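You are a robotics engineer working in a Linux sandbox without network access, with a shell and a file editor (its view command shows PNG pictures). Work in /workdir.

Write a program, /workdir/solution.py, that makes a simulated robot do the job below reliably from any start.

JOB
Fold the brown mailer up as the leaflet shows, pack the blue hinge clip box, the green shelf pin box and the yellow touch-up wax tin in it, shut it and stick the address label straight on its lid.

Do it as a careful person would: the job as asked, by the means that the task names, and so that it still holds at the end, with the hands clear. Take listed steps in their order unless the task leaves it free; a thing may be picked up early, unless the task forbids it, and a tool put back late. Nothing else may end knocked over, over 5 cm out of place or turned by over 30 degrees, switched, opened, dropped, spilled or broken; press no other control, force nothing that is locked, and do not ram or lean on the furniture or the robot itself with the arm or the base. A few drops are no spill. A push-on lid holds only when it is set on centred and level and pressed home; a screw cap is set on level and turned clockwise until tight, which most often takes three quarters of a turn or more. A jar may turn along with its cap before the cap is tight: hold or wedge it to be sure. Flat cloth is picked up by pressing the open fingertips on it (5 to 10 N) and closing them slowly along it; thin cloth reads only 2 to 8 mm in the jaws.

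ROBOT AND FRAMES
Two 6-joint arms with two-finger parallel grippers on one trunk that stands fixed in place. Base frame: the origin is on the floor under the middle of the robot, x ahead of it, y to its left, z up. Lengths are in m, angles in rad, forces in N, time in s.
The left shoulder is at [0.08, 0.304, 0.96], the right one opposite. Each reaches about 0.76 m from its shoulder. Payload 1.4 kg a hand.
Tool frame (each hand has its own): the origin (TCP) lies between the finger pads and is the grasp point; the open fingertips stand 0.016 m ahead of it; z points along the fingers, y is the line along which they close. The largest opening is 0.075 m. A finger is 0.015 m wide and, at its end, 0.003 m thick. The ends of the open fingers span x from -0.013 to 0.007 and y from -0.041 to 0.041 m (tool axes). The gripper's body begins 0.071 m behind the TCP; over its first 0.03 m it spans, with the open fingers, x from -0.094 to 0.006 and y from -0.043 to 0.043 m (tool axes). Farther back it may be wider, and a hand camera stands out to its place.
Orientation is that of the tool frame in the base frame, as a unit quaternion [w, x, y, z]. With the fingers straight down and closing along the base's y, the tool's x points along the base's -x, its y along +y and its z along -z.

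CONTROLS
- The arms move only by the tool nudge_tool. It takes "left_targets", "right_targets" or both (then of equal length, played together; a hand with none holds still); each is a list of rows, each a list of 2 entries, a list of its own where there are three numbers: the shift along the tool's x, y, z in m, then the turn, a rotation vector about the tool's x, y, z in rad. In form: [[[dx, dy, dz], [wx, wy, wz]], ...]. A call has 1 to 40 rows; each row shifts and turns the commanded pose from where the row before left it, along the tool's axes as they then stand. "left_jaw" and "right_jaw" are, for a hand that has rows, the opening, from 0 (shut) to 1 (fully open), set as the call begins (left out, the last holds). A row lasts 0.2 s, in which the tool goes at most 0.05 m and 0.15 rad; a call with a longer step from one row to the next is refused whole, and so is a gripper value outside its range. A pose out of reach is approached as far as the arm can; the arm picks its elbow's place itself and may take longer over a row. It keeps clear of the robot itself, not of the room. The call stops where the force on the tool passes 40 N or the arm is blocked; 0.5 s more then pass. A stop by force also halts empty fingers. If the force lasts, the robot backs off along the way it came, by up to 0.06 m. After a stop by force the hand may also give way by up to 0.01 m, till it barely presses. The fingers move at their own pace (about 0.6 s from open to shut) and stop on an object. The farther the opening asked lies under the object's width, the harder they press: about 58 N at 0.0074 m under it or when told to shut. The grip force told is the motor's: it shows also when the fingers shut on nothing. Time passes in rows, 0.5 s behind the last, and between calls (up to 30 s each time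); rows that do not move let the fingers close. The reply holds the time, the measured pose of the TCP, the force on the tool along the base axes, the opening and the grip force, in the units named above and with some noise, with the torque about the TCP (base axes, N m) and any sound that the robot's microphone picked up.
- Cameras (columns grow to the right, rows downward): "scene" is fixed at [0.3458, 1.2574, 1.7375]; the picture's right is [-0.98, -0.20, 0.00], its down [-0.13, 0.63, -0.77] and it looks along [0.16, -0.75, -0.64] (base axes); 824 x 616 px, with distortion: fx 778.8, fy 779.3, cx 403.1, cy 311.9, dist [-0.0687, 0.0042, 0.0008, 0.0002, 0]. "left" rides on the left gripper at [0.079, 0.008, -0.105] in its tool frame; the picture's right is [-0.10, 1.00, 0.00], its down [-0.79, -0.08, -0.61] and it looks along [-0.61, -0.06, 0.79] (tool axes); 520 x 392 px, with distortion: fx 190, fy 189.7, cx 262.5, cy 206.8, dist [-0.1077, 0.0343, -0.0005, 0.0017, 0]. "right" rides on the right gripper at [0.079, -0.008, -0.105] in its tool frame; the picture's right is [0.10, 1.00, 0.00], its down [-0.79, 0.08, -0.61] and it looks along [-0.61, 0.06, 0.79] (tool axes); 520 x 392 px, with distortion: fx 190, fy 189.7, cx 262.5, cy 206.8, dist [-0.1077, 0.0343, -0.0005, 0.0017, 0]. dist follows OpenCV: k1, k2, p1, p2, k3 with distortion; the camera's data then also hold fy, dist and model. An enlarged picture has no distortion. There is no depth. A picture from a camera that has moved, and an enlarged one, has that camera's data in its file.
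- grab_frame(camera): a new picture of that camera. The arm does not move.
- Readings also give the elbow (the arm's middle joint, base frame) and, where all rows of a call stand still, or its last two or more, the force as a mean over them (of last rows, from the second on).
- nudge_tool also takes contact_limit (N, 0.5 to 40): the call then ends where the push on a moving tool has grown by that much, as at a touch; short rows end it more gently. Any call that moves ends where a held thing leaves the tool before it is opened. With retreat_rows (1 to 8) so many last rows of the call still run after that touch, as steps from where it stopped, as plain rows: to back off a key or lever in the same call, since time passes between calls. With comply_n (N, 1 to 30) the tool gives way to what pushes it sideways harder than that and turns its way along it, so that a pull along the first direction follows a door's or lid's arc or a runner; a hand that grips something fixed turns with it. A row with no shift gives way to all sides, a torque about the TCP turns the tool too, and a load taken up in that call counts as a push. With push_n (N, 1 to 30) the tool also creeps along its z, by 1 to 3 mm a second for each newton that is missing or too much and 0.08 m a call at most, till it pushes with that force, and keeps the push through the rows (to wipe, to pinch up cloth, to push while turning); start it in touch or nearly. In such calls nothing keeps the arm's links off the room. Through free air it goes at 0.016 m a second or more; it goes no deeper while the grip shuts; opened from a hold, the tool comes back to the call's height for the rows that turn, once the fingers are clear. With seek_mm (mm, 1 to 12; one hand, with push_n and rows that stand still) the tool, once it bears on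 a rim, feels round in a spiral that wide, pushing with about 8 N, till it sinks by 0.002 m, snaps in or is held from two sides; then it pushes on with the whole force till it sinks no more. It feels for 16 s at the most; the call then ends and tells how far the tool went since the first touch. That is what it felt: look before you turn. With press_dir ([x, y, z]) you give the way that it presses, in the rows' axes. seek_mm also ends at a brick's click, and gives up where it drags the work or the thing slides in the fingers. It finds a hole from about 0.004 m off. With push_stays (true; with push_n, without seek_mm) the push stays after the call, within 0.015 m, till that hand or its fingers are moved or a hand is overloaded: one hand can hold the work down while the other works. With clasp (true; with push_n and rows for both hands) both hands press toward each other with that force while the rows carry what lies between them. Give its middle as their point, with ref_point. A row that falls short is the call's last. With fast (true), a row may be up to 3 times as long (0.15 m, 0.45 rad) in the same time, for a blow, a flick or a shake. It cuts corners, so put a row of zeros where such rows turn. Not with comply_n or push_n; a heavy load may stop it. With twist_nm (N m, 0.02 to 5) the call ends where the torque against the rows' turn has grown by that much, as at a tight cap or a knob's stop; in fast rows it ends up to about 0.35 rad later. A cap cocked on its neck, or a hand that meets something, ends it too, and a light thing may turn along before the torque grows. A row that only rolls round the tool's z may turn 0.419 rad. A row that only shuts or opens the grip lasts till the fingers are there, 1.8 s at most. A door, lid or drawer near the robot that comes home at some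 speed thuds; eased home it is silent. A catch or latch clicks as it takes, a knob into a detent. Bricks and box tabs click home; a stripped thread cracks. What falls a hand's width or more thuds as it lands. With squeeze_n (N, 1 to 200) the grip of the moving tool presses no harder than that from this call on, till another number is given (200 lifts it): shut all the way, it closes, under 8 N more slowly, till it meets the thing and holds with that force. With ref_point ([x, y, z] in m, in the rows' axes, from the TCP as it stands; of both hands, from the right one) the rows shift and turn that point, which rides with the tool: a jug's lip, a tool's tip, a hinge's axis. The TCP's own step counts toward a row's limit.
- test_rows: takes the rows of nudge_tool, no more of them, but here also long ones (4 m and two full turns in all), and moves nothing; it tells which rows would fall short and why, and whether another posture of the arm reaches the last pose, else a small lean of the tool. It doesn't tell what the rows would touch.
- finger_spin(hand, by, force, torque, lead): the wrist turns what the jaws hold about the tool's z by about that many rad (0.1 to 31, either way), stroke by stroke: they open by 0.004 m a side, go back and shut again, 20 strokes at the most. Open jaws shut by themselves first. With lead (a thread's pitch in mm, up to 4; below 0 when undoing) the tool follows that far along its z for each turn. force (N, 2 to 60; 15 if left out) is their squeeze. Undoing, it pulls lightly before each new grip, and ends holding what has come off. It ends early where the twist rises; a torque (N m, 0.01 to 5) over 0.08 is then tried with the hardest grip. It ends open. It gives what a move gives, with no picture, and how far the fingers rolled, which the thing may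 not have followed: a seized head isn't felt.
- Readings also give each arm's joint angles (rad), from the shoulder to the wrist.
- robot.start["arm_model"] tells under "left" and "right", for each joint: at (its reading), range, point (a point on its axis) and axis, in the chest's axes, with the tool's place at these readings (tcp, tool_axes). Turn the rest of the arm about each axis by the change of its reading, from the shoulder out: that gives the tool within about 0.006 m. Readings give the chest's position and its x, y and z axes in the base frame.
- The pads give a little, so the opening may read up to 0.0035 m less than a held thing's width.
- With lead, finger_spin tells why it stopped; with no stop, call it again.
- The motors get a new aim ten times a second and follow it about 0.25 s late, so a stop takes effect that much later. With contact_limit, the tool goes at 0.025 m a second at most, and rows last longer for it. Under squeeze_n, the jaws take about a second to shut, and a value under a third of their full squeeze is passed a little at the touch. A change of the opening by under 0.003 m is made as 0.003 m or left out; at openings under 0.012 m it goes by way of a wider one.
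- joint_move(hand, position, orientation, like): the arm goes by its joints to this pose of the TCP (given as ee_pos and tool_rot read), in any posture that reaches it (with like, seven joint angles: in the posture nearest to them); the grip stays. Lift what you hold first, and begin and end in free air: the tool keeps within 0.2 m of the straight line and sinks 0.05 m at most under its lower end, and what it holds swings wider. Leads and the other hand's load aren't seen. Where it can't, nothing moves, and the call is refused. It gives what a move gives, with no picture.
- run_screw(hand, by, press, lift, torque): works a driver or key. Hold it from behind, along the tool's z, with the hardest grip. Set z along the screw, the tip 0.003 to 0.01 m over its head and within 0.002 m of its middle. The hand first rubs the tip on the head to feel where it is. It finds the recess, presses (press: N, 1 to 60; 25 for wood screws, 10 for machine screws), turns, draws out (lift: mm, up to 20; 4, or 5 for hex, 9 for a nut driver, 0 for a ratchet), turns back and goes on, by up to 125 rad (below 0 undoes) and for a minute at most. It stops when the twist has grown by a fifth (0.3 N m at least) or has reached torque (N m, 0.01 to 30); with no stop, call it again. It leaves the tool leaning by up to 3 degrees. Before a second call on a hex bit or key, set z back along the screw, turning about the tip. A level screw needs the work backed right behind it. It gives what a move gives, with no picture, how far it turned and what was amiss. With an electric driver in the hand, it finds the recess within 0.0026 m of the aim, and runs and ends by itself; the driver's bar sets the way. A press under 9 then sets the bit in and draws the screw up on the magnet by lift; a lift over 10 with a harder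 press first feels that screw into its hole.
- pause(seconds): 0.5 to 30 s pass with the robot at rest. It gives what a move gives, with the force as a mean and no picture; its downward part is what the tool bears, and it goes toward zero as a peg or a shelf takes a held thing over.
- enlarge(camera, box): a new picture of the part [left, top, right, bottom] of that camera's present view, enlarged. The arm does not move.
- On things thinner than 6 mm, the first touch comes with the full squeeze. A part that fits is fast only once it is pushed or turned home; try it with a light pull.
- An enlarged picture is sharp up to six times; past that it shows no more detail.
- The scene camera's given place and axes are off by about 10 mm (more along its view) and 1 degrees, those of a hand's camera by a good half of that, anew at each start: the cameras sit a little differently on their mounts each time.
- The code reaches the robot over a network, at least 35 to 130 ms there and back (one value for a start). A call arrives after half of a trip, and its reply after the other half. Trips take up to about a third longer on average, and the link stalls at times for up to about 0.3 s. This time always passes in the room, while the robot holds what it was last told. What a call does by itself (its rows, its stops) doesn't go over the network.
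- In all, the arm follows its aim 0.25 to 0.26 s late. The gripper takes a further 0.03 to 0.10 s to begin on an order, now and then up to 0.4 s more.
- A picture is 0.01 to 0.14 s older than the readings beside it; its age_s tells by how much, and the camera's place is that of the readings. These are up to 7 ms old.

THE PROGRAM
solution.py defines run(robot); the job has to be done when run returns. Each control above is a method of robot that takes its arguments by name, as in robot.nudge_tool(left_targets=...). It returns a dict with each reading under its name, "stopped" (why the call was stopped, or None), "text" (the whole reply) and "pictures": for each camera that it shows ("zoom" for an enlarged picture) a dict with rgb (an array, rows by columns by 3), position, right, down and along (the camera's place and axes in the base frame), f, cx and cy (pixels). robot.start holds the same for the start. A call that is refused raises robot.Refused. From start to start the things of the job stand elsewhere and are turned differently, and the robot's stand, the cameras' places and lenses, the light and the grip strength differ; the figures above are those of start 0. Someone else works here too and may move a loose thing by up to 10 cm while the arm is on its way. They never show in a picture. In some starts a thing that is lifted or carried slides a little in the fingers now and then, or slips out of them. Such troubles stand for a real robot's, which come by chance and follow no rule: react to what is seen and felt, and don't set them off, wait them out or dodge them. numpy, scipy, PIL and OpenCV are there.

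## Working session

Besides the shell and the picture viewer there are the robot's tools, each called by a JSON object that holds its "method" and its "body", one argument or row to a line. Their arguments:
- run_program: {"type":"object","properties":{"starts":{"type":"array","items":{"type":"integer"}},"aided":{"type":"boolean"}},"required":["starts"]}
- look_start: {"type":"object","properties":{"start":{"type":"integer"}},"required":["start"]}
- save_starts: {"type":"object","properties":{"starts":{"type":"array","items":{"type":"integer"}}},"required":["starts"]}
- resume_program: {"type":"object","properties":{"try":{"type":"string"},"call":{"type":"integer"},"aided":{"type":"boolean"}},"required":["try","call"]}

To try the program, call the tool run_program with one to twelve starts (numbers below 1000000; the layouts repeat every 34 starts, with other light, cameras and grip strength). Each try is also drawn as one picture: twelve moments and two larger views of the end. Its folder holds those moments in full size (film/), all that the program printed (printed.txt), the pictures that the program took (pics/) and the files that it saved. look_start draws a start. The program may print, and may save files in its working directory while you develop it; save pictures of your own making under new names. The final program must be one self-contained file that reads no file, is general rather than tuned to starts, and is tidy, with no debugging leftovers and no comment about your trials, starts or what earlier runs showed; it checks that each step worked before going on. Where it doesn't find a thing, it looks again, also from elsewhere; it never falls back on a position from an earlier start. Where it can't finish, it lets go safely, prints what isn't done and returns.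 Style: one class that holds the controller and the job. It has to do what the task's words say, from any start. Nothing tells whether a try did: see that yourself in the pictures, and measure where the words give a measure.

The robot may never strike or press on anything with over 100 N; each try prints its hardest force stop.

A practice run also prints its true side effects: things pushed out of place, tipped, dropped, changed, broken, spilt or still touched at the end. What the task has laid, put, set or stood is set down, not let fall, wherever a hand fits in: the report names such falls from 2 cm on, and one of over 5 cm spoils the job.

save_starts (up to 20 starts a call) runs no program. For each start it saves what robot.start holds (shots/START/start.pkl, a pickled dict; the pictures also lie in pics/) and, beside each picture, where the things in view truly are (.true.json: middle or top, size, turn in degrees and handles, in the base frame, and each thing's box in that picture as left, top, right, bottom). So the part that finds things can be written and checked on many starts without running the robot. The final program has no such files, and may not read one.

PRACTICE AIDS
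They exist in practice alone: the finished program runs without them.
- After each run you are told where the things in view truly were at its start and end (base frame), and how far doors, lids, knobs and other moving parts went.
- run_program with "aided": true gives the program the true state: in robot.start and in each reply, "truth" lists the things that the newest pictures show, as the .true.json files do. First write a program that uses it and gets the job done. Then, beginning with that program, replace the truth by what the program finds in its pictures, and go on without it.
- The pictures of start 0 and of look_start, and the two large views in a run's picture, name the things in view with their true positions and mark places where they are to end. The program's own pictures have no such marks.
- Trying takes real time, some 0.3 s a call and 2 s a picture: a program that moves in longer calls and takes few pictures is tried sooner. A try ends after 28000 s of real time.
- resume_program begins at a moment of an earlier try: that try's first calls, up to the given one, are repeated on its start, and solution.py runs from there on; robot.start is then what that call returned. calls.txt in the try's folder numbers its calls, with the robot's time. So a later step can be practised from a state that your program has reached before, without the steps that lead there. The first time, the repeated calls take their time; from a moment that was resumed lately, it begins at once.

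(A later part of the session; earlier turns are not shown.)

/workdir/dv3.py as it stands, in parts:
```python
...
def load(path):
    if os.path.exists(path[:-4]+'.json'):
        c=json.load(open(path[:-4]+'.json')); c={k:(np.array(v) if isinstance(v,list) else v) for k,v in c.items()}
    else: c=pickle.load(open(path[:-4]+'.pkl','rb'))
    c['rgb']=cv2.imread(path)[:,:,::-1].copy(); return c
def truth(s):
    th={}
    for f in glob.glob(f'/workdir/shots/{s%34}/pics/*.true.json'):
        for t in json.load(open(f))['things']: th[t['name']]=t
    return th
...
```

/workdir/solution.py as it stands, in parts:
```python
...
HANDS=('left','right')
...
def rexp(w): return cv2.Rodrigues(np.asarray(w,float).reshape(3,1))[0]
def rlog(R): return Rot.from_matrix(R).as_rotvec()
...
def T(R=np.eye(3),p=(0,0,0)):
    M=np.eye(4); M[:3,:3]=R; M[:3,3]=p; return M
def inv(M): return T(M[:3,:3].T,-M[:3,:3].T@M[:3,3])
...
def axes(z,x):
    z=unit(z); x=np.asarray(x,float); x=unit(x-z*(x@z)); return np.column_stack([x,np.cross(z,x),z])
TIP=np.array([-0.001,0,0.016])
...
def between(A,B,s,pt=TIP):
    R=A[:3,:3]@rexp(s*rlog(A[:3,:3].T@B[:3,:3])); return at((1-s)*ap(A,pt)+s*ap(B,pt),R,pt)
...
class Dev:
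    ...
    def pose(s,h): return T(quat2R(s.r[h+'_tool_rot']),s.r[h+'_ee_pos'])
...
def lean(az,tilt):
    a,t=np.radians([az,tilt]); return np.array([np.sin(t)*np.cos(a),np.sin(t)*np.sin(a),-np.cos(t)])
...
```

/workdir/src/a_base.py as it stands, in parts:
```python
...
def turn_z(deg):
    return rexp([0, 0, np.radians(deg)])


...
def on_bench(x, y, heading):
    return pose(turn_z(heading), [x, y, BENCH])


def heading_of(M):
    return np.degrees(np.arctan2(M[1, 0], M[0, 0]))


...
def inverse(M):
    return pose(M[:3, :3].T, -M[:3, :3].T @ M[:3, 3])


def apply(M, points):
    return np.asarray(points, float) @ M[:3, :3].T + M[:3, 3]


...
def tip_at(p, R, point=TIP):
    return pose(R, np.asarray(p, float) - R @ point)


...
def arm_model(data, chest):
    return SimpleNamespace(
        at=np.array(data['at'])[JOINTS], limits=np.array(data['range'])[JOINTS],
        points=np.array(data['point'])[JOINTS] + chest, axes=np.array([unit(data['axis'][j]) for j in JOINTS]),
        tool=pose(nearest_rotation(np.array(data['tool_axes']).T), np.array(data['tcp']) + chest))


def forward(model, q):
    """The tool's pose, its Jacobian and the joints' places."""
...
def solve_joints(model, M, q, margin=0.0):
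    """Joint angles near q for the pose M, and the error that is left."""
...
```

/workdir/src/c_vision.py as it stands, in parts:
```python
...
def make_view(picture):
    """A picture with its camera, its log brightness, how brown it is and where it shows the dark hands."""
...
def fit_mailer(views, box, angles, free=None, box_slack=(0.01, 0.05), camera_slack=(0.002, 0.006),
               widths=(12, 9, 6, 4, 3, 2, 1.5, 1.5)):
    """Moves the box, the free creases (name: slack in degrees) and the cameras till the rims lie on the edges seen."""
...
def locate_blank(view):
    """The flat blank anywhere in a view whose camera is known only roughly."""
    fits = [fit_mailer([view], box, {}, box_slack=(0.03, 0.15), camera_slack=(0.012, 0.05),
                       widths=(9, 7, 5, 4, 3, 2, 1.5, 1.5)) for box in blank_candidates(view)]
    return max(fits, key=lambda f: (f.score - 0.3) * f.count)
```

```bash
cd /workdir && cat > src/d_control.py <<'E'
class Unfinished(Exception):
    """A step could not be done."""


class MailerJob:
    """The two arms' controller and the job that it does."""

    def __init__(self, robot):
        self.robot, self.reading = robot, robot.start
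        self.arms = {}
        for hand in HANDS:
            model = arm_model(robot.start['arm_model'][hand], np.array(robot.start['chest position']))
            self.arms[hand] = SimpleNamespace(model=model, offset=np.zeros(6), mount=np.eye(4), jaw=1.0)
            self.adopt(hand)
        self.scene_error = np.eye(4)
        self.box, self.angles = None, {}
        self.sightings, self.survey = [], []

    # ------------------------------------------------------------ moving

    def call(self, control, **arguments):
        reply = getattr(self.robot, control)(**arguments)
        if 'left_ee_pos' in reply:
            self.reading = reply
        return reply

    def read_joints(self, hand):
        return np.array(self.reading[f'{hand}_joint angles'])[JOINTS]

    def read_pose(self, hand):
        w, x, y, z = self.reading[f'{hand}_tool_rot']
        return pose(Rotation.from_quat([x, y, z, w]).as_matrix(), self.reading[f'{hand}_ee_pos'])

    def correction(self, hand, q, offset=None):
        """What turns a pose reckoned from the motors into the true one."""
        arm = self.arms[hand]
        offset = arm.offset if offset is None else offset
        return forward(arm.model, q + offset)[0] @ inverse(forward(arm.model, q)[0])

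    def true_pose(self, hand):
        return self.correction(hand, self.read_joints(hand)) @ self.read_pose(hand)

    def adopt(self, hand):
        """Takes the hand's present pose as its aim, as the robot does after a stop."""
        arm = self.arms[hand]
        arm.sent, arm.aim, arm.force = self.read_pose(hand), self.true_pose(hand), np.zeros(3)
        arm.q, arm.lag, arm.adrift = self.read_joints(hand) + arm.offset, np.zeros(6), True

    def command_for(self, hand, aim, force):
        """The pose to ask for so that the soft, sticky joints bring the fingertip to the aim and push with the force."""
        arm = self.arms[hand]
        q, _ = solve_joints(arm.model, aim, arm.q)
        arm.lag = np.clip(arm.lag + 4 * (q - arm.q), -FRICTION_LAG, FRICTION_LAG)
        arm.q, arm.aim, arm.force = q, aim, force
        torque = forward(arm.model, q)[1].T @ np.r_[force, np.cross(aim[:3, :3] @ TIP, force)]
        asked = q - arm.offset + torque / STIFFNESS + arm.lag
        return forward(arm.model, np.clip(asked, arm.model.limits[:, 0] + 0.01, arm.model.limits[:, 1] - 0.01))[0]

    def go(self, paths, speed=0.22, jaws=None, still=0, **options):
        """Plays a path of poses, or of poses with forces, for each hand named. Tells whether it ran to its end."""
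        jaws, steps = jaws or {}, {}
        for hand in {**paths, **jaws}:
            arm, path = self.arms[hand], paths.get(hand, [])
            steps[hand] = [(arm.aim, arm.force)] + [(w, np.zeros(3)) if isinstance(w, np.ndarray) else w for w in path]
        legs = max(2, *map(len, steps.values()))
        steps = {hand: s + s[-1:] * (legs - len(s)) for hand, s in steps.items()}
        commands = {hand: [self.arms[hand].sent] for hand in steps}
        for i in range(legs - 1):
            need = max(max(far / speed, turn / 0.68, np.linalg.norm(s[i + 1][1] - s[i][1]) / 20)
                       for s in steps.values() for far, turn in [gap(s[i][0], s[i + 1][0])])
            count = max(1, int(np.ceil(need / 0.2 - 1e-6)))
            for u in np.arange(1, count + 1) / count:
                wanted = {hand: self.command_for(hand, between(s[i][0], s[i + 1][0], u),
                                                 (1 - u) * s[i][1] + u * s[i + 1][1]) for hand, s in steps.items()}
                parts = max(int(max((far + 0.016 * turn) / 0.049, turn / 0.148)) + 1
                            for hand in steps for far, turn in [gap(commands[hand][-1], wanted[hand])])
                for hand, c in commands.items():
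                    c += [between(c[-1], wanted[hand], (k + 1) / parts) for k in range(parts)]
        return self.send({hand: c + c[-1:] * still for hand, c in commands.items()}, jaws, options)

    def send(self, commands, jaws, options):
        for first in range(0, len(next(iter(commands.values()))) - 1, 40):
            arguments = dict(options)
            for hand, c in commands.items():
                c = c[first:first + 41]
                shifts = [inverse(a) @ b for a, b in zip(c, c[1:])]
                arguments[f'{hand}_targets'] = [[d[:3, 3].tolist(), rlog(d[:3, :3]).tolist()] for d in shifts]
                self.arms[hand].sent = c[-1]
                if hand in jaws and first == 0:
                    arguments[f'{hand}_jaw'] = self.arms[hand].jaw = float(np.clip(jaws[hand], 0, 1))
            reply = self.call('nudge_tool', **arguments)
            short = [hand for hand in commands if reply['stopped'] or f'{hand} hand out of reach' in reply['text']]
            if short:
                for hand in commands:
                    if hand in short:
                        self.adopt(hand)
                    elif first + 41 < len(commands[hand]):
                        sent = self.arms[hand].sent
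                        self.adopt(hand)
                        self.arms[hand].sent = sent
                return False
        return True

    def anchor(self, hand):
        """In free air: gives the robot an absolute aim again after a stop has left it in doubt."""
        arm = self.arms[hand]
        if arm.adrift:
            x, y, z, w = Rotation.from_matrix(arm.sent[:3, :3]).as_quat().tolist()
            self.call('joint_move', hand=hand, position=arm.sent[:3, 3].tolist(), orientation=[w, x, y, z])
            arm.adrift = False

    def wait(self, seconds):
        self.call('pause', seconds=float(seconds))

    def reaches(self, hand, aim):
        arm = self.arms[hand]
        q, error = solve_joints(arm.model, aim, arm.model.at, margin=0.12)
        wrist = forward(arm.model, q)[2][4]
        return error < 1e-3 and q[2] < 2.7 and (wrist[0] > 0.19 or wrist[2] > 0.99)

    # ------------------------------------------------------------ seeing

    def view_of(self, camera, picture):
        view = make_view(picture)
        view.camera, view.q = camera, self.read_joints(camera) if camera in HANDS else None
        return self.corrected(view)

    def corrected(self, view):
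        if view.camera in HANDS:
            view.pose = view.prior = self.correction(view.camera, view.q) @ view.told @ self.arms[view.camera].mount
        else:
            view.pose = view.prior = self.scene_error @ view.told
        return view

    def look(self, camera):
        return self.view_of(camera, self.call('grab_frame', camera=camera)['pictures'][camera])

    def note_sighting(self, view, slack):
        """Measures where a hand's camera stands to the flat blank."""
        fit = fit_mailer([view], self.box, {}, box_slack=(1e-5, 1e-5), camera_slack=slack)
        if fit.score < 0.5:
            fit = locate_blank(view)
            view.prior = self.box @ inverse(fit.box) @ fit.poses[0]
            if gap(view.prior, view.told)[1] > 0.3:
                return
        else:
            view.prior = fit.poses[0]
        fit = fit_mailer([view], self.box, {}, box_slack=(1e-5, 1e-5), camera_slack=(0.05, 0.2), widths=(3, 2, 1.5, 1.5))
        if fit.score > 0.48 and fit.count > 60:
            lever = apply(view.pose, [0, 0, 0.15]) - view.pose[:3, 3]
            swing = np.block([[np.eye(3), np.cross(np.eye(3), lever).T * -1], [np.zeros((3, 3)), np.eye(3)]])
            doubt = fit.covariance[3:, 3:] + swing @ np.diag(np.repeat([0.0007, 0.002], 3) ** 2) @ swing.T
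            self.sightings.append(SimpleNamespace(hand=view.camera, q=view.q, told=view.told, box=self.box, pose=view.pose,
                                                  weight=np.linalg.inv(np.linalg.cholesky(doubt))))

    def solve_calibration(self):
        """Finds the joints' offsets, the cameras' mounting errors and the blank's pose that explain the sightings."""
        spread = np.r_[np.tile([0.02, 0.02, 0.02, 0.04, 0.04, 0.04, 0.006, 0.006, 0.008, 0.012, 0.012, 0.012], 2),
                       0.1, 0.1, 0.5]

        def unpack(x):
            hands = {hand: (p[:6], pose(rexp(p[9:]), p[6:9])) for hand, p in zip(HANDS, x[:24].reshape(2, 12))}
            return hands, pose(rexp(UP * x[26]) @ self.box[:3, :3], self.box[:3, 3] + [*x[24:26], 0])

        def misfits(x):
            hands, box = unpack(x)
            out = []
            for s in self.sightings:
                offset, mount = hands[s.hand]
                camera = s.box @ inverse(box) @ self.correction(s.hand, s.q, offset) @ s.told @ mount
                out.append(s.weight @ np.r_[camera[:3, 3] - s.pose[:3, 3], rlog(camera[:3, :3] @ s.pose[:3, :3].T)])
            return np.array(out)

        x = np.zeros(27)
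        while self.sightings:
            x = least_squares(lambda x: np.r_[misfits(x).ravel(), x / spread], x, x_scale=spread, loss='soft_l1',
                              f_scale=2, max_nfev=15, ftol=1e-4).x
            errors = np.linalg.norm(misfits(x), axis=1)
            if errors.max() < 7:
                break
            del self.sightings[errors.argmax()]
        hands, self.box = unpack(x)
        for hand, arm in self.arms.items():
            arm.q = arm.q - arm.offset + hands[hand][0]
            arm.offset, arm.mount = hands[hand]
            arm.aim = forward(arm.model, arm.q)[0]
        self.misfit = errors

    def find_blank(self, views):
        fits = [locate_blank(view) for view in views]
        support = [sum((g.score - 0.3) * g.count for g in fits if np.less(gap(f.box, g.box), (0.07, 0.2)).all())
                   + 0.1 * f.score * f.count for f in fits]
        best = fits[int(np.argmax(support))]
        return best.box if best.score > 0.48 and best.count > 100 else None

    def survey_pose(self, hand, middle, toward, tilt, roll, x, out, height):
        s = -SIDE[hand]
        R = axes(lean(-s * toward, tilt), turn_z(s * roll) @ [-1, 0, 0])
        return tip_at([x, middle + s * out, BENCH + height], R)

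    def calibrate(self):
        self.box = self.find_blank([self.view_of(c, p) for c, p in self.robot.start['pictures'].items()])
        x, middle = np.clip(self.box[0, 3], 0.38, 0.46), np.clip(self.box[1, 3], -0.05, 0.1)
        for hand in HANDS:
            self.anchor(hand)
        stations = ((0, 0, 0, 0.02, 0.22, 0.22), (0, 0, -70, -0.03, 0.18, 0.15), (90, 35, -60, 0, 0.1, 0.12),
                    (90, 42, 0, 0.02, 0.08, 0.12), (0, 5, 25, 0.0, 0.12, 0.13), (20, 35, 0, 0.1, 0.11, 0.2),
                    (0, 10, -25, 0.03, 0.3, 0.2))
        for i, (toward, tilt, roll, dx, out, height) in enumerate(stations):
            self.go({hand: [self.survey_pose(hand, middle, toward, tilt, roll, x + dx, out, height)] for hand in HANDS},
                    still=2)
            for hand in HANDS:
                view = self.look(hand)
                self.survey.append(view)
                self.note_sighting(view, (0.015, 0.06) if i < 2 else (0.008, 0.03))
            self.solve_calibration()

E
cat > src/z_dev.py <<'E'

import pickle,base64,zlib,time
np.set_printoptions(precision=4,suppress=True,linewidth=200)
def fm(v,n=0): return '['+' '.join(f'{x:.{n}f}' for x in v)+']'
SHORT=lambda k:''.join(w[0] for w in k.split()) if ' ' in k else k
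class Dev(MailerJob):
    def __init__(s,robot,ck=None):
        s.n=0; s.truth={}; s.warned=None
        if ck is None: super().__init__(robot)
        else:
            s.__dict__.update(pickle.loads(zlib.decompress(base64.b64decode(ck)))); s.robot=robot
        s.take(robot.start)
    def take(s,r):
        for t in r.get('truth',[]): s.truth[t['name'].replace('brown mailer ','')]=dict(t,n=s.n)
    def call(s,control,**a):
        try: r=super().call(control,**a)
        except s.robot.Refused as e:
            print('   REFUSED',s.n,control,str(e)[:200]); raise
        s.n+=1; s.take(r)
        if control in('nudge_tool','joint_move','pause'):
            ex=[l for l in r['text'].split('\n') if l and not l.startswith(('t:','left_','right_','stops so far','chest','left joints','right joints'))]
            if ex: print('   !!',s.n,' | '.join(ex)[:260])
        for c,p in (r.get('pictures') or {}).items():
            cam=a.get('camera',c); cv2.imwrite(f'p{s.n:03d}_{cam}.png',p['rgb'][:,:,::-1])
            v=s.view_of(cam,p)
            pickle.dump(dict({k:x for k,x in p.items() if k!='rgb'},cam=cam,prior=v.prior,q=v.q,truth=s.truth,n=s.n,box=s.box,angles=s.angles),open(f'p{s.n:03d}_{cam}.pkl','wb'))
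        return r
    def command_for(s,hand,aim,force):
        M=super().command_for(hand,aim,force); arm=s.arms[hand]; e=gap(forward(arm.model,arm.q)[0],aim)
        if (e[0]>0.002 or e[1]>0.02) and s.warned!=(s.n,hand): s.warned=(s.n,hand); print('   IK',s.n+1,hand,fm(e,3),fm(arm.q,2))
        return M
    def checkpoint(s,name):
        d={k:v for k,v in s.__dict__.items() if k not in('robot','survey','sightings','views')}; d['survey']=[]; d['sightings']=[]
        d['reading']={k:v for k,v in s.reading.items() if k not in('pictures','truth')}
        pickle.dump(d,open(f'ck_{name}.pkl','wb')); print(f'== {name} call {s.n} t={s.reading["t"]:.0f}')
    def tbox(s):
        m=s.truth['brown mailer']; return on_bench(*m['centre'][:2],m['yaw'])
    def now(s,n): return s.truth[n]['now']
    def state(s):
        if 'brown mailer' not in s.truth: return ''
        m=s.truth['brown mailer']; D=inverse(s.box)@s.tbox()
        return ' '.join(f"{SHORT(k)}={t['now']:.0f}" for k,t in sorted(s.truth.items()) if 'now' in t and t['n']==s.n and abs(t['now'])>1.5)+f" dbox{fm([*D[:2,3]*1e3,heading_of(D)])}"+(f" tilt{m['tilt']}" if m['tilt'] else '')
    def log(s,tag,h=None):
        o=''
        if h:
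            arm=s.arms[h]; M=s.true_pose(h); tip=apply(inverse(s.box)@M,TIP); c=apply(inverse(s.box)@arm.aim,TIP)
            q=s.read_joints(h); qc,_=solve_joints(arm.model,arm.sent,q); _,J,_=forward(arm.model,q)
            J=J[:3]+np.cross(J[3:].T,M[:3,:3]@TIP).T; W=1/(STIFFNESS*FRICTION_LAG)
            F=np.linalg.lstsq(J.T*W[:,None],W*STIFFNESS*(qc-q-arm.lag),rcond=None)[0]
            o=f"{h[0]} tip{fm(tip*1e3)} err{fm((tip-c)*1e3)} F{fm(s.box[:3,:3].T@F)}"
        print(f"{s.n:3d} {tag} {o}",s.state())
    def shot(s,p=(0,0,0.04),half=0.16):
        c=s.scene_pic; d=apply(s.box,p)-c['position']; z=d@c['along']; u=c['cx']+c['f']*(d@c['right'])/z; v=c['cy']+c['f']*(d@c['down'])/z; k=half*c['f']/z
        u=np.clip(u,k*1.33,823-k*1.33); v=np.clip(v,k,615-k)
        return s.call('enlarge',camera='scene',box=[int(b) for b in (u-k*1.33,v-k,u+k*1.33,v+k)])
def make(robot):
    d=Dev(robot,CK)
    if CK is None: d.scene_pic={k:v for k,v in robot.start['pictures']['scene'].items() if k!='rgb'}
    return d
E
cat > mk <<'E'
#!/usr/bin/env python3
# ./mk exp.py [RUNNUMBER CHECKPOINT]
import sys,glob,pickle,base64,zlib,py_compile
src=''.join(open(f).read() for f in sorted(glob.glob('/workdir/src/[a-x]_*.py')))+open('/workdir/src/z_dev.py').read()
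ck=None
if len(sys.argv)>2:
    d=glob.glob(f'/workdir/runs/{int(sys.argv[2]):03d}_*')[0]; f=glob.glob(f'{d}/**/ck_{sys.argv[3]}.pkl',recursive=True)[0]; b=open(f,'rb').read()
    ck=base64.b64encode(zlib.compress(b)).decode(); print('resume',d.split('/')[-1],'call',pickle.loads(b)['n'])
open('/workdir/solution.py','w').write(src+f'CK={ck!r}\n'+open(sys.argv[1]).read()); py_compile.compile('/workdir/solution.py',doraise=True)
E
cat > e1.py <<'E'
def run(robot):
    d=make(robot); t=time.time(); d.calibrate()
    print('cpu',time.time()-t,'misfit',fm(d.misfit,1))
    for h in HANDS: a=d.arms[h]; print(h,fm(np.degrees(a.offset),1),fm(a.mount[:3,3]*1e3,1),fm(np.degrees(rlog(a.mount[:3,:3])),1))
    d.log('cal'); d.checkpoint('cal')
    # touch tests
    for h in HANDS:
        s=SIDE[h]
        for tw,tl,X,Y in ((0,0,0.05*s,-0.05),(90+90*s,40,0.03*s,0),(90,35,0.05*s,0.03)):
            B=d.box; R=axes(lean(heading_of(B)*0-90+tw,tl),[-1,0,0]); p=apply(B,[0,0,0])+[Y,-X,0]
            P=lambda z,F=0:(tip_at(p+UP*z,R),-UP*F)
            d.go({h:[P(0.08),P(0.015)]},jaws={h:0}); d.go({h:[P(0.003,3)]},speed=0.03,still=1); d.log(f'touch {tl}',h); d.go({h:[P(0.08)]})
        d.go({h:[d.survey_pose(h,0,0,0,0,0.35,0.3,0.2)]})
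E
./mk e1.py; cat > t2.py <<'E'
exec(''.join(open(f).read() for f in sorted(__import__('glob').glob('/workdir/src/[a-x]_*.py'))))
import pickle
st=pickle.load(open('shots/0/start.pkl','rb')); j=MailerJob(SimpleNamespace(start=st))
stations = ((0, 0, 0, 0.02, 0.22, 0.22), (0, 0, -70, -0.03, 0.18, 0.15), (90, 35, -60, 0, 0.1, 0.12),
                    (90, 42, 0, 0.02, 0.08, 0.12), (0, 5, 25, 0.0, 0.12, 0.13), (20, 35, 0, 0.1, 0.11, 0.2),
                    (0, 10, -25, 0.03, 0.3, 0.2))
for (toward, tilt, roll, dx, out, height) in stations:
    o=''
    for x,mid in ((0.38,-0.05),(0.46,-0.05),(0.38,0.1),(0.46,0.1)):
        for h in HANDS:
            M=j.survey_pose(h,mid,toward,tilt,roll,x+dx,out,height); o+=str(int(j.reaches(h,M)))
        o+=' '
    M=j.survey_pose('left',0,toward,tilt,roll,0.42+dx,out,height); print(o,solve_joints(j.arms['left'].model,M,j.arms['left'].model.at)[0].round(2),apply(M,[0.079,0,-0.105]).round(2),apply(M,[-0.092,0,-0.06]).round(2))
E
python3 t2.py
```

```text
01 00 10 00  [0.19 0.67 0.95 1.52 1.57 0.19] [0.36 0.22 1.08] [0.53 0.22 1.04]
11 11 11 11  [ 0.44  0.44  1.57  1.12  1.57 -0.79] [0.36 0.26 1.01] [0.42 0.09 0.97]
11 11 11 11  [ 0.31  0.52  1.64  0.77  0.99 -0.58] [0.37 0.22 0.92] [0.47 0.08 0.96]
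11 11 11 11  [0.23 0.68 1.52 0.74 0.86 0.3 ] [0.36 0.16 0.95] [0.53 0.13 0.92]
11 11 11 11  [0.4  0.57 1.45 1.04 1.6  0.84] [0.34 0.09 0.98] [0.5  0.16 0.95]
11 11 11 11  [0.36 0.44 1.48 0.61 1.58 0.43] [0.39 0.12 1.  ] [0.56 0.14 1.05]
11 11 11 11  [ 0.05  0.44  1.37  1.16  1.58 -0.4 ] [0.36 0.33 1.05] [0.52 0.26 1.03]
```

```bash
cd /workdir && python3 - <<'E'
s=open('src/d_control.py').read()
s=s.replace("x, middle = np.clip(self.box[0, 3], 0.38, 0.46), np.clip(self.box[1, 3], -0.05, 0.1)","x, middle = 0.41, np.clip(self.box[1, 3], -0.05, 0.1)").replace("((0, 0, 0, 0.02, 0.22, 0.22),","((0, 10, 0, 0.03, 0.22, 0.22),")
open('src/d_control.py','w').write(s)
E
./mk e1.py
```

```text
(no output)
```

{"method": "run_program", "body": {
  "starts": [30,0,23],
  "aided": true
}}

```text
start 30: the program ran to its end; ended at 66 s after 43 calls; force stops 0; side effects: none; picture: runs/025_start30/film.png
truly, at the start (base frame, m): brown mailer middle [0.384, 0.005, 0.741], turned -91.0 degrees; blue hinge clip box middle [0.622, 0.304, 0.749], turned -120.0 degrees; brown mailer inside top [0.388, 0.005, 0.743], turned -91.0 degrees; green shelf pin box middle [0.424, 0.417, 0.748], turned -22.0 degrees; yellow touch-up wax tin middle [0.523, 0.319, 0.748], turned -141.0 degrees; address label middle [0.372, -0.323, 0.815], turned -106.0 degrees; label feeder middle [0.414, -0.335, 0.777], turned -106.0 degrees; brown mailer right inner wall middle [0.38, -0.188, 0.741], turned to 0.0 degrees (shut 90.0, open 0.0); brown mailer right wall top middle [0.381, -0.156, 0.741], turned to 0.0 degrees (shut 90.0, open 0.0); brown mailer right front ear middle [0.298, -0.113, 0.741], turned to -0.0 degrees (shut 90.0, open 0.0); brown mailer right outer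 wall middle [0.381, -0.123, 0.741], turned to -0.0 degrees (shut 90.0, open 0.0); brown mailer right back ear middle [0.465, -0.116, 0.741], turned to 0.0 degrees (shut 90.0, open 0.0); brown mailer left inner wall middle [0.387, 0.198, 0.741], turned to 0.0 degrees (shut 90.0, open 0.0); brown mailer left wall top middle [0.386, 0.166, 0.741], turned to 0.0 degrees (shut 90.0, open 0.0); brown mailer right lid wing middle [0.551, -0.107, 0.741], turned to 0.0 degrees (shut 90.0, open 0.0)
truly, at the end (base frame, m): brown mailer middle [0.383, 0.005, 0.742], turned -91.0 degrees; blue hinge clip box middle [0.622, 0.304, 0.749], turned -120.0 degrees; brown mailer inside top [0.387, 0.005, 0.743], turned -91.0 degrees; green shelf pin box middle [0.424, 0.417, 0.748], turned -22.0 degrees; yellow touch-up wax tin middle [0.523, 0.319, 0.748], turned -141.0 degrees; address label middle [0.372, -0.323, 0.815], turned -106.0 degrees; label feeder middle [0.414, -0.335, 0.777], turned -106.0 degrees; brown mailer right inner wall middle [0.38, -0.188, 0.742], turned to -0.0 degrees (shut 90.0, open 0.0); brown mailer left inner wall middle [0.387, 0.198, 0.742], turned to -0.0 degrees (shut 90.0, open 0.0); brown mailer right wall top middle [0.381, -0.156, 0.742], turned to -0.0 degrees (shut 90.0, open 0.0); brown mailer left wall top middle [0.386, 0.166, 0.742], turned to -0.0 degrees (shut 90.0, open 0.0); brown mailer right outer wall middle [0.381, -0.123, 0.742], turned to 0.0 degrees (shut 90.0, open 0.0); brown mailer left outer wall middle [0.386, 0.133, 0.742], turned to 0.0 degrees (shut 90.0, open 0.0); brown mailer left front ear middle [0.302, 0.126, 0.742], turned to 0.0 degrees (shut 90.0, open 0.0); brown mailer right front ear middle [0.298, -0.113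, 0.742], turned to 0.0 degrees (shut 90.0, open 0.0); brown mailer right back ear middle [0.465, -0.116, 0.742], turned to 0.0 degrees (shut 90.0, open 0.0)
truly, parts that move: brown mailer right inner wall turns from 90 (shut) to 0 (open) degrees: 0 at the start, 0 to 0 on the way, -0 at the end; brown mailer right wall top turns from 90 (shut) to 0 (open) degrees: 0 at the start, 0 to 0 on the way, -0 at the end; brown mailer right front ear turns from 90 (shut) to 0 (open) degrees: -0 at the start, -0 to -0 on the way, 0 at the end; brown mailer right outer wall turns from 90 (shut) to 0 (open) degrees: -0 at the start, -0 to -0 on the way, 0 at the end; brown mailer right back ear turns from 90 (shut) to 0 (open) degrees: 0 at the start, 0 to 0 on the way, 0 at the end; brown mailer left inner wall turns from 90 (shut) to 0 (open) degrees: 0 at the start, 0 to 0 on the way, -0 at the end; brown mailer left wall top turns from 90 (shut) to 0 (open) degrees: 0 at the start, 0 to 0 on the way, -0 at the end; brown mailer right lid wing turns from 90 (shut) to 0 (open) degrees: 0 at the start, 0 to 0 on the way, 0 at the end
cpu 53.36351776123047 misfit [1.5 2.1 1.7 1.6 2.0 1.7 1.7 1.3 2.3 2.4 1.8 2.7 2.3 2.8]
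left [1.7 -1.0 1.4 -4.1 -0.5 -3.0] [1.9 2.1 -2.8] [-0.3 -0.5 -0.1]
right [-1.7 -0.7 1.5 0.2 -0.2 3.0] [-0.3 -1.2 -11.2] [-0.4 -0.0 0.3]
 23 cal   dbox[-8 -2 2]
== cal call 23 t=31
 25 touch 0 l tip[-50 -55 3] err[-3 -2 -0] F[0 0 -2]  dbox[-8 -2 2]
 28 touch 40 l tip[-32 -5 3] err[-2 -4 0] F[1 0 -4]  dbox[-8 -2 2]
 31 touch 35 l tip[-54 24 6] err[-3 -4 3] F[0 2 -5]  dbox[-8 -2 2]
 35 touch 0 r tip[53 -49 4] err[0 -2 1] F[-0 0 -4]  dbox[-8 -2 2]
 38 touch 40 r tip[33 -2 5] err[3 -3 2] F[-2 1 -5]  dbox[-8 -3 2]
 41 touch 35 r tip[51 29 8] err[3 -3 5] F[-1 2 -6]  dbox[-8 -3 2]

start 0: the program ran to its end; ended at 66 s after 43 calls; force stops 0; side effects: none; picture: runs/025_start0/film.png
truly, at the start (base frame, m): brown mailer middle [0.454, 0.119, 0.741], turned -80.0 degrees; blue hinge clip box middle [0.438, 0.566, 0.749], turned -50.0 degrees; brown mailer inside top [0.458, 0.12, 0.743], turned -80.0 degrees; green shelf pin box middle [0.557, 0.534, 0.748], turned -115.0 degrees; yellow touch-up wax tin middle [0.669, 0.442, 0.748], turned 1.0 degrees; address label middle [0.419, -0.206, 0.815], turned -62.0 degrees; brown mailer right front ear middle [0.393, -0.013, 0.741], turned to -0.0 degrees (shut 90.0, open 0.0); brown mailer front wall middle [0.371, 0.104, 0.741], turned to 0.0 degrees (shut 90.0, open 0.0); brown mailer left front ear middle [0.35, 0.222, 0.741], turned to -0.0 degrees (shut 90.0, open 0.0); brown mailer left inner wall middle [0.419, 0.309, 0.741], turned to 0.0 degrees (shut 90.0, open 0.0); brown mailer left wall top middle [0.425, 0.278, 0.741], turned to 0.0 degrees (shut 90.0, open 0.0); brown mailer right outer wall middle [0.477, -0.006, 0.741], turned to -0.0 degrees (shut 90.0, open 0.0); brown mailer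 left outer wall middle [0.431, 0.245, 0.741], turned to -0.0 degrees (shut 90.0, open 0.0); brown mailer right wall top middle [0.483, -0.039, 0.741], turned to 0.0 degrees (shut 90.0, open 0.0); brown mailer right inner wall middle [0.489, -0.071, 0.741], turned to 0.0 degrees (shut 90.0, open 0.0); label feeder middle [0.457, -0.186, 0.777], turned -62.0 degrees
truly, at the end (base frame, m): brown mailer middle [0.454, 0.119, 0.741], turned -80.0 degrees; blue hinge clip box middle [0.438, 0.566, 0.749], turned -50.0 degrees; brown mailer inside top [0.458, 0.12, 0.743], turned -80.0 degrees; green shelf pin box middle [0.557, 0.534, 0.748], turned -115.0 degrees; yellow touch-up wax tin middle [0.669, 0.442, 0.748], turned 1.0 degrees; address label middle [0.419, -0.206, 0.815], turned -62.0 degrees; brown mailer left inner wall middle [0.419, 0.309, 0.742], turned to -0.0 degrees (shut 90.0, open 0.0); brown mailer left wall top middle [0.425, 0.278, 0.742], turned to -0.0 degrees (shut 90.0, open 0.0); brown mailer left front ear middle [0.35, 0.222, 0.742], turned to 0.0 degrees (shut 90.0, open 0.0); label feeder middle [0.457, -0.186, 0.777], turned -62.0 degrees; brown mailer left outer wall middle [0.431, 0.245, 0.742], turned to 0.0 degrees (shut 90.0, open 0.0); brown mailer left back ear middle [0.515, 0.252, 0.742], turned to 0.0 degrees (shut 90.0, open 0.0); brown mailer front wall middle [0.371, 0.104, 0.742], turned to 0.0 degrees (shut 90.0, open 0.0); brown mailer back wall middle [0.538, 0.135, 0.742], turned to 0.0 degrees (shut 90.0, open 0.0); brown mailer left lid wing middle [0.601, 0.257, 0.742], turned to 0.0 degrees (shut 90.0, open 0.0); brown mailer right inner wall middle [0.489, -0.071, 0.742], turned to -0.0 degrees (shut 90.0, open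 0.0)
truly, parts that move: brown mailer right front ear turns from 90 (shut) to 0 (open) degrees: -0 at the start, -0 to -0 on the way, 0 at the end; brown mailer front wall turns from 90 (shut) to 0 (open) degrees: 0 at the start, 0 to 0 on the way, 0 at the end; brown mailer left front ear turns from 90 (shut) to 0 (open) degrees: -0 at the start, -0 to -0 on the way, 0 at the end; brown mailer left inner wall turns from 90 (shut) to 0 (open) degrees: 0 at the start, 0 to 0 on the way, -0 at the end; brown mailer left wall top turns from 90 (shut) to 0 (open) degrees: 0 at the start, 0 to 0 on the way, -0 at the end; brown mailer right outer wall turns from 90 (shut) to 0 (open) degrees: -0 at the start, -0 to -0 on the way, 0 at the end; brown mailer left outer wall turns from 90 (shut) to 0 (open) degrees: -0 at the start, -0 to -0 on the way, 0 at the end; brown mailer right wall top turns from 90 (shut) to 0 (open) degrees: 0 at the start, 0 to 0 on the way, -0 at the end
cpu 54.02445030212402 misfit [1.6 2.4 1.6 2.6 1.8 2.1 2.0 2.1 1.8 4.2 2.6 3.4 2.5 2.1]
left [1.6 -0.8 1.3 -0.5 1.5 1.3] [0.1 0.4 8.5] [0.1 0.5 0.2]
right [-1.7 -0.0 1.7 2.6 -1.0 2.0] [2.9 6.2 -1.4] [0.2 -0.1 0.0]
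 23 cal   dbox[-5 8 1]
== cal call 23 t=30
 25 touch 0 l tip[-56 -43 3] err[1 -2 -0] F[-0 0 -3]  dbox[-5 8 1]
 28 touch 40 l tip[-34 3 4] err[-4 -1 1] F[1 0 -4]  dbox[-5 8 1]
 31 touch 35 l tip[-46 31 6] err[-2 -6 3] F[1 3 -9]  dbox[-5 8 1]
   IK 34 right [0.003 0.019] [0.76 1.34 0.25 1.54 1.57 0.76]
 35 touch 0 r tip[39 -62 2] err[-2 -5 -1] F[0 1 -1]  dbox[-5 8 1]
   IK 36 right [0.003 0.019] [0.76 1.34 0.25 1.54 1.57 0.76]
 38 touch 40 r tip[31 -9 2] err[2 -4 -1] F[-0 1 -3]  dbox[-5 8 1]
 41 touch 35 r tip[55 19 7] err[1 -3 4] F[-1 2 -5]  dbox[-5 8 1]

start 23: the program ran to its end; ended at 65 s after 43 calls; force stops 0; side effects: none; picture: runs/025_start23/film.png
truly, at the start (base frame, m): brown mailer middle [0.416, 0.094, 0.741], turned -120.0 degrees; blue hinge clip box middle [0.404, 0.356, 0.749], turned -144.0 degrees; brown mailer inside top [0.419, 0.092, 0.743], turned -120.0 degrees; green shelf pin box middle [0.494, 0.487, 0.748], turned 171.0 degrees; yellow touch-up wax tin middle [0.636, 0.317, 0.748], turned 7.0 degrees; address label middle [0.454, -0.233, 0.815], turned -106.0 degrees; brown mailer left front ear middle [0.403, 0.239, 0.741], turned to -0.0 degrees (shut 90.0, open 0.0); brown mailer front wall middle [0.342, 0.136, 0.741], turned to 0.0 degrees (shut 90.0, open 0.0); label feeder middle [0.495, -0.246, 0.777], turned -106.0 degrees; brown mailer left outer wall middle [0.479, 0.205, 0.741], turned to -0.0 degrees (shut 90.0, open 0.0); brown mailer left wall top middle [0.496, 0.233, 0.741], turned to 0.0 degrees (shut 90.0, open 0.0); brown mailer left inner wall middle [0.512, 0.261, 0.741], turned to 0.0 degrees (shut 90.0, open 0.0); brown mailer right front ear middle [0.284, 0.032, 0.741], turned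 to -0.0 degrees (shut 90.0, open 0.0); brown mailer left back ear middle [0.548, 0.156, 0.741], turned to 0.0 degrees (shut 90.0, open 0.0); brown mailer right outer wall middle [0.352, -0.017, 0.741], turned to -0.0 degrees (shut 90.0, open 0.0); brown mailer back wall middle [0.49, 0.051, 0.741], turned to -0.0 degrees (shut 90.0, open 0.0)
truly, at the end (base frame, m): brown mailer middle [0.416, 0.094, 0.741], turned -120.0 degrees; blue hinge clip box middle [0.404, 0.356, 0.749], turned -144.0 degrees; brown mailer inside top [0.419, 0.092, 0.743], turned -120.0 degrees; green shelf pin box middle [0.494, 0.487, 0.748], turned 171.0 degrees; yellow touch-up wax tin middle [0.636, 0.317, 0.748], turned 7.0 degrees; address label middle [0.454, -0.233, 0.815], turned -106.0 degrees; brown mailer left front ear middle [0.402, 0.239, 0.742], turned to 0.0 degrees (shut 90.0, open 0.0); label feeder middle [0.495, -0.246, 0.777], turned -106.0 degrees; brown mailer front wall middle [0.342, 0.136, 0.742], turned to 0.0 degrees (shut 90.0, open 0.0); brown mailer left outer wall middle [0.479, 0.205, 0.742], turned to 0.0 degrees (shut 90.0, open 0.0); brown mailer left wall top middle [0.496, 0.233, 0.742], turned to -0.0 degrees (shut 90.0, open 0.0); brown mailer left inner wall middle [0.512, 0.261, 0.742], turned to -0.0 degrees (shut 90.0, open 0.0); brown mailer right inner wall middle [0.32, -0.074, 0.742], turned to -0.0 degrees (shut 90.0, open 0.0); brown mailer left back ear middle [0.548, 0.156, 0.742], turned to 0.0 degrees (shut 90.0, open 0.0); brown mailer right wall top middle [0.336, -0.046, 0.742], turned to -0.0 degrees (shut 90.0, open 0.0); brown mailer right back ear middle [0.429, -0.051, 0.742], turned to 0.0 degrees (shut 90.0, open 0.0)
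truly, parts that move: brown mailer left front ear turns from 90 (shut) to 0 (open) degrees: -0 at the start, -0 to -0 on the way, 0 at the end; brown mailer front wall turns from 90 (shut) to 0 (open) degrees: 0 at the start, 0 to 0 on the way, 0 at the end; brown mailer left outer wall turns from 90 (shut) to 0 (open) degrees: -0 at the start, -0 to -0 on the way, 0 at the end; brown mailer left wall top turns from 90 (shut) to 0 (open) degrees: 0 at the start, 0 to 0 on the way, -0 at the end; brown mailer left inner wall turns from 90 (shut) to 0 (open) degrees: 0 at the start, 0 to 0 on the way, -0 at the end; brown mailer right front ear turns from 90 (shut) to 0 (open) degrees: -0 at the start, -0 to -0 on the way, 0 at the end; brown mailer left back ear turns from 90 (shut) to 0 (open) degrees: 0 at the start, 0 to 0 on the way, 0 at the end; brown mailer right outer wall turns from 90 (shut) to 0 (open) degrees: -0 at the start, -0 to -0 on the way, 0 at the end
cpu 53.92373013496399 misfit [1.5 1.5 2.2 2.8 1.7 1.8 2.3 2.0 2.6 2.4 2.1 2.9 2.7 2.7]
left [0.7 -0.7 0.8 -2.2 1.8 -0.4] [5.3 -6.7 -5.5] [-0.0 0.0 -0.1]
right [0.0 -0.2 0.4 -2.2 0.0 3.7] [1.9 -0.6 3.3] [-0.0 -0.1 0.2]
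 23 cal   dbox[5 -4 -0]
== cal call 23 t=30
 25 touch 0 l tip[-16 -71 3] err[2 -3 -0] F[-0 0 -2]  dbox[5 -4 -0]
 28 touch 40 l tip[-25 -20 4] err[1 -5 1] F[0 1 -4]  dbox[5 -4 -0]
 31 touch 35 l tip[-57 -1 6] err[2 -2 3] F[-1 3 -9]  dbox[5 -4 -0]
 35 touch 0 r tip[72 -22 3] err[3 -3 -0] F[-0 0 -1]  dbox[5 -4 -0]
 38 touch 40 r tip[31 15 3] err[5 -0 -0] F[-2 -0 -4]  dbox[5 -4 -0]
 41 touch 35 r tip[33 50 7] err[5 -1 4] F[-1 1 -5]  dbox[5 -4 -0]
```

```bash
cd /workdir
cat > t3.py <<'E'
exec(''.join(open(f).read() for f in sorted(__import__('glob').glob('/workdir/src/[a-x]_*.py'))))
from dv3 import load,truth,pickle,glob
np.set_printoptions(precision=4,suppress=True,linewidth=200)
for s in (30,0,23):
    st=pickle.load(open(f'shots/{s}/start.pkl','rb')); j=MailerJob(SimpleNamespace(start=st)); m=truth(s)['brown mailer']; TB=on_bench(*m['centre'][:2],m['yaw']); j.box=TB
    for f in sorted(glob.glob(f'runs/025_start{s}/p0*.png')):
        p=load(f); v=make_view(p); v.camera=p['cam']; v.q=p['q']; v.prior=v.pose=TB@inverse(p['box'])@p['prior']; j.note_sighting(v,(0.015,0.06))
    S=j.sightings
    def mis(x,mode):
        out=[]; box=pose(rexp(UP*x[26])@TB[:3,:3],TB[:3,3]+[*x[24:26],0]) if 'b' in mode else TB
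        for q in S:
            i=HANDS.index(q.hand); p=x[12*i:12*i+12]; K=j.arms[q.hand].model; F,J,P=forward(K,q.q); com=apply(F,[-0.04,0,-0.1]); g=J[2]+np.cross(J[3:].T,com-F[:3,3])[:,2]
            off=p[:6]+(x[28:34]*g if 'g' in mode else 0)
            c=q.box@inverse(box)@j.correction(q.hand,q.q,off)@q.told@pose(rexp(p[9:]),p[6:9]); t=q.pose[:3,3]
            if 's' in mode: t=TB[:3,3]+(t-TB[:3,3])*(1+x[27])
            if 'z' in mode: t=t+UP*x[34]
            out.append(q.weight@np.r_[c[:3,3]-t,rlog(c[:3,:3]@q.pose[:3,:3].T)])
        return np.ravel(out)
    sp=np.r_[np.tile([0.02, 0.02, 0.02, 0.04, 0.04, 0.04, 0.006, 0.006, 0.008, 0.012, 0.012, 0.012], 2),.1,.1,.5,0.05,[0.3]*6,0.02]
    for mode in ('','b','s','g','z','sg','bs'):
        r=least_squares(lambda x:np.r_[mis(x,mode),x/sp],np.zeros(35),x_scale=sp); x=r.x
        print(s,'%3s'%mode,'cost %.0f'%(2*r.cost),np.degrees(x[:6]).round(1),np.degrees(x[12:18]).round(1),(x[[6,7,8,18,19,20]]*1e3).round(0),(x[24:26]*1e3).round(0),'sc %.3f'%x[27],x[28:34].round(2) if 'g' in mode else x[34].round(4))
E
python3 t3.py
```

```text
30     cost 135 [ 0.5 -2.5  3.5 -4.3 -0.7 -2.7] [-0.4  0.2  0.3  0.3 -0.1  2.7] [  2.   0.  -3.  -1.   0. -11.] [0. 0.] sc 0.000 0.0
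30   b cost 77 [ 1.7 -1.1  1.5 -4.1 -0.5 -3. ] [-1.7 -0.7  1.5  0.2 -0.2  3. ] [  2.   2.  -3.  -0.  -1. -11.] [ 2. -8.] sc 0.000 0.0
30   s cost 134 [ 0.5 -2.6  3.5 -4.2 -0.6 -2.7] [-0.4  0.1  0.3  0.3 -0.1  2.7] [  2.   0.  -3.  -1.   0. -12.] [0. 0.] sc 0.002 0.0
30   g cost 116 [ 0.6 -2.6  2.6 -4.3 -0.7 -2.6] [-0.3  0.2 -0.5  0.2 -0.1  2.8] [ 2. -0. -1. -1. -1. -9.] [0. 0.] sc -0.000 [-0.    0.02 -0.08  0.02 -0.14 -0.22]
30   z cost 128 [ 0.6 -3.   3.2 -3.6 -0.6 -2.6] [-0.3 -0.3  0.   0.9 -0.1  2.8] [  2.   1.  -3.  -1.   1. -12.] [0. 0.] sc 0.000 0.0051
30  sg cost 114 [ 0.6 -2.4  2.4 -4.4 -0.7 -2.5] [-0.3  0.3 -0.8  0.1 -0.2  2.9] [ 2. -0.  0. -1. -0. -8.] [ 0. -0.] sc -0.005 [ 0.    0.03 -0.1   0.02 -0.17 -0.21]
30  bs cost 76 [ 1.7 -1.1  1.5 -4.1 -0.5 -3. ] [-1.7 -0.8  1.5  0.3 -0.2  2.9] [  2.   2.  -3.  -0.  -1. -11.] [ 2. -8.] sc 0.002 0.0
0     cost 159 [ 0.5 -0.   0.2 -0.2  1.4  1.3] [-1.4  2.1 -1.2  3.  -0.8  1.7] [-0.  1.  9.  3. 10. -2.] [0. 0.] sc 0.000 0.0
0   b cost 97 [ 1.6 -0.8  1.4 -0.5  1.5  1.3] [-1.7 -0.   1.7  2.7 -1.1  2.1] [ 0.  0.  8.  3.  6. -1.] [-8. -6.] sc 0.000 0.0
0   s cost 154 [ 0.5 -0.3  0.2 -0.1  1.5  1.3] [-1.5  1.8 -1.   3.  -0.7  1.6] [ 0.  0.  8.  2.  9. -2.] [0. 0.] sc 0.007 0.0
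0   g cost 131 [ 0.5 -1.2  0.8 -0.2  1.6  1.3] [-1.5  0.6 -0.7  3.  -0.7  1.6] [-0.  0. 10.  3.  8. -0.] [ 0. -0.] sc 0.000 [ 0.   -0.05  0.05 -0.15  0.   -0.28]
0   z cost 159 [ 0.5  0.1  0.3 -0.4  1.4  1.3] [-1.4  2.2 -1.2  2.8 -0.8  1.6] [-0.  1.  9.  3.  9. -2.] [0. 0.] sc 0.000 -0.0012
0  sg cost 130 [ 0.5 -1.3  0.9 -0.2  1.6  1.3] [-1.5  0.6 -0.6  3.1 -0.7  1.6] [-0.  0.  9.  3.  8. -1.] [ 0. -0.] sc 0.002 [ 0.   -0.05  0.05 -0.15  0.01 -0.29]
0  bs cost 93 [ 1.6 -0.9  1.2 -0.3  1.5  1.3] [-1.8 -0.3  1.9  2.7 -1.   2. ] [ 1.  0.  8.  3.  6. -2.] [-8. -7.] sc 0.006 0.0
23     cost 97 [ 1.  -1.5  1.9 -2.4  1.8 -0.3] [ 0.1 -1.2  1.8 -2.4 -0.2  3.8] [ 6. -7. -6.  2. -2.  3.] [0. 0.] sc 0.000 0.0
23   b cost 80 [ 0.7 -0.8  1.  -2.2  1.8 -0.3] [ 0.  -0.3  0.4 -2.2 -0.1  3.6] [ 5. -7. -5.  2. -1.  3.] [5. 2.] sc 0.000 0.0
23   s cost 90 [ 1.  -1.7  1.8 -2.2  1.9 -0.3] [ 0.  -1.6  2.  -2.3 -0.1  3.7] [ 6. -8. -6.  2. -2.  3.] [0. 0.] sc 0.008 0.0
23   g cost 69 [ 1.  -1.8  0.8 -2.   1.8 -0.2] [ 0.1 -1.7  1.1 -2.4 -0.2  3.8] [ 6. -9. -3.  2. -3.  6.] [0. 0.] sc -0.000 [-0.    0.01 -0.08  0.01 -0.2  -0.29]
23   z cost 81 [ 1.1 -2.2  1.2 -1.2  1.9 -0.1] [ 0.1 -1.8  1.3 -1.5 -0.1  3.9] [ 6. -6. -6.  2. -0.  3.] [0. 0.] sc 0.000 0.008
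23  sg cost 69 [ 1.  -1.9  0.8 -2.   1.8 -0.2] [ 0.1 -1.7  1.1 -2.4 -0.2  3.8] [ 6. -9. -3.  2. -3.  6.] [0. 0.] sc 0.001 [-0.    0.01 -0.08  0.01 -0.19 -0.3 ]
23  bs cost 72 [ 0.7 -1.   0.8 -2.   1.9 -0.4] [-0.1 -0.6  0.6 -2.1  0.1  3.6] [ 6. -7. -6.  1. -1.  2.] [5. 2.] sc 0.008 0.0
```

```bash
cd /workdir && python3 - <<'E'
s=open('src/z_dev.py').read()
s=s.replace("        s.n+=1; s.take(r)\n","""        s.n+=1; s.take(r)
        REC.append(dict(n=s.n,control=control,**{h:dict(q=s.read_joints(h),qd=s.arms[h].q-s.arms[h].offset,lag=s.arms[h].lag.copy(),sent=s.arms[h].sent,F=s.arms[h].force,read=s.read_pose(h),f=s.reading[h+'_force']) for h in HANDS}))
""").replace("class Dev(","REC=[]\nclass Dev(")
open('src/z_dev.py','w').write(s)
E
cat > e1.py <<'E'
def run(robot):
    d=make(robot); d.calibrate()
    d.checkpoint('cal')
    for h in HANDS:
        s=SIDE[h]
        for tw,tl,X,Y in ((0,5,0.05*s,-0.05),(90+90*s,35,0.03*s,0),(90,35,0.05*s,0.03)):
            B=d.box; R=axes(lean(-90+tw,tl),[-1,0,0]); p=apply(B,[0,0,0])+[Y,-X,0]
            P=lambda z,F=(0,0,0):(tip_at(p+UP*z,R),np.array(F,float))
            d.go({h:[P(0.08),P(0.015)]},jaws={h:0},still=1); d.look(h)
            for F in ((0,0,-3),(0,0,-12),(0,0,-22),(0,4,-22),(0,-4,-22),(4,0,-22),(-4,0,-22)):
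                d.go({h:[P(0.003,F)]},speed=0.03,still=1); d.look(h)
            d.go({h:[P(0.003),P(0.08)]})
        d.go({h:[d.survey_pose(h,0,0,0,0,0.35,0.3,0.2)]})
    pickle.dump(REC,open('rec.pkl','wb'))
E
./mk e1.py
```

```text
(no output)
```

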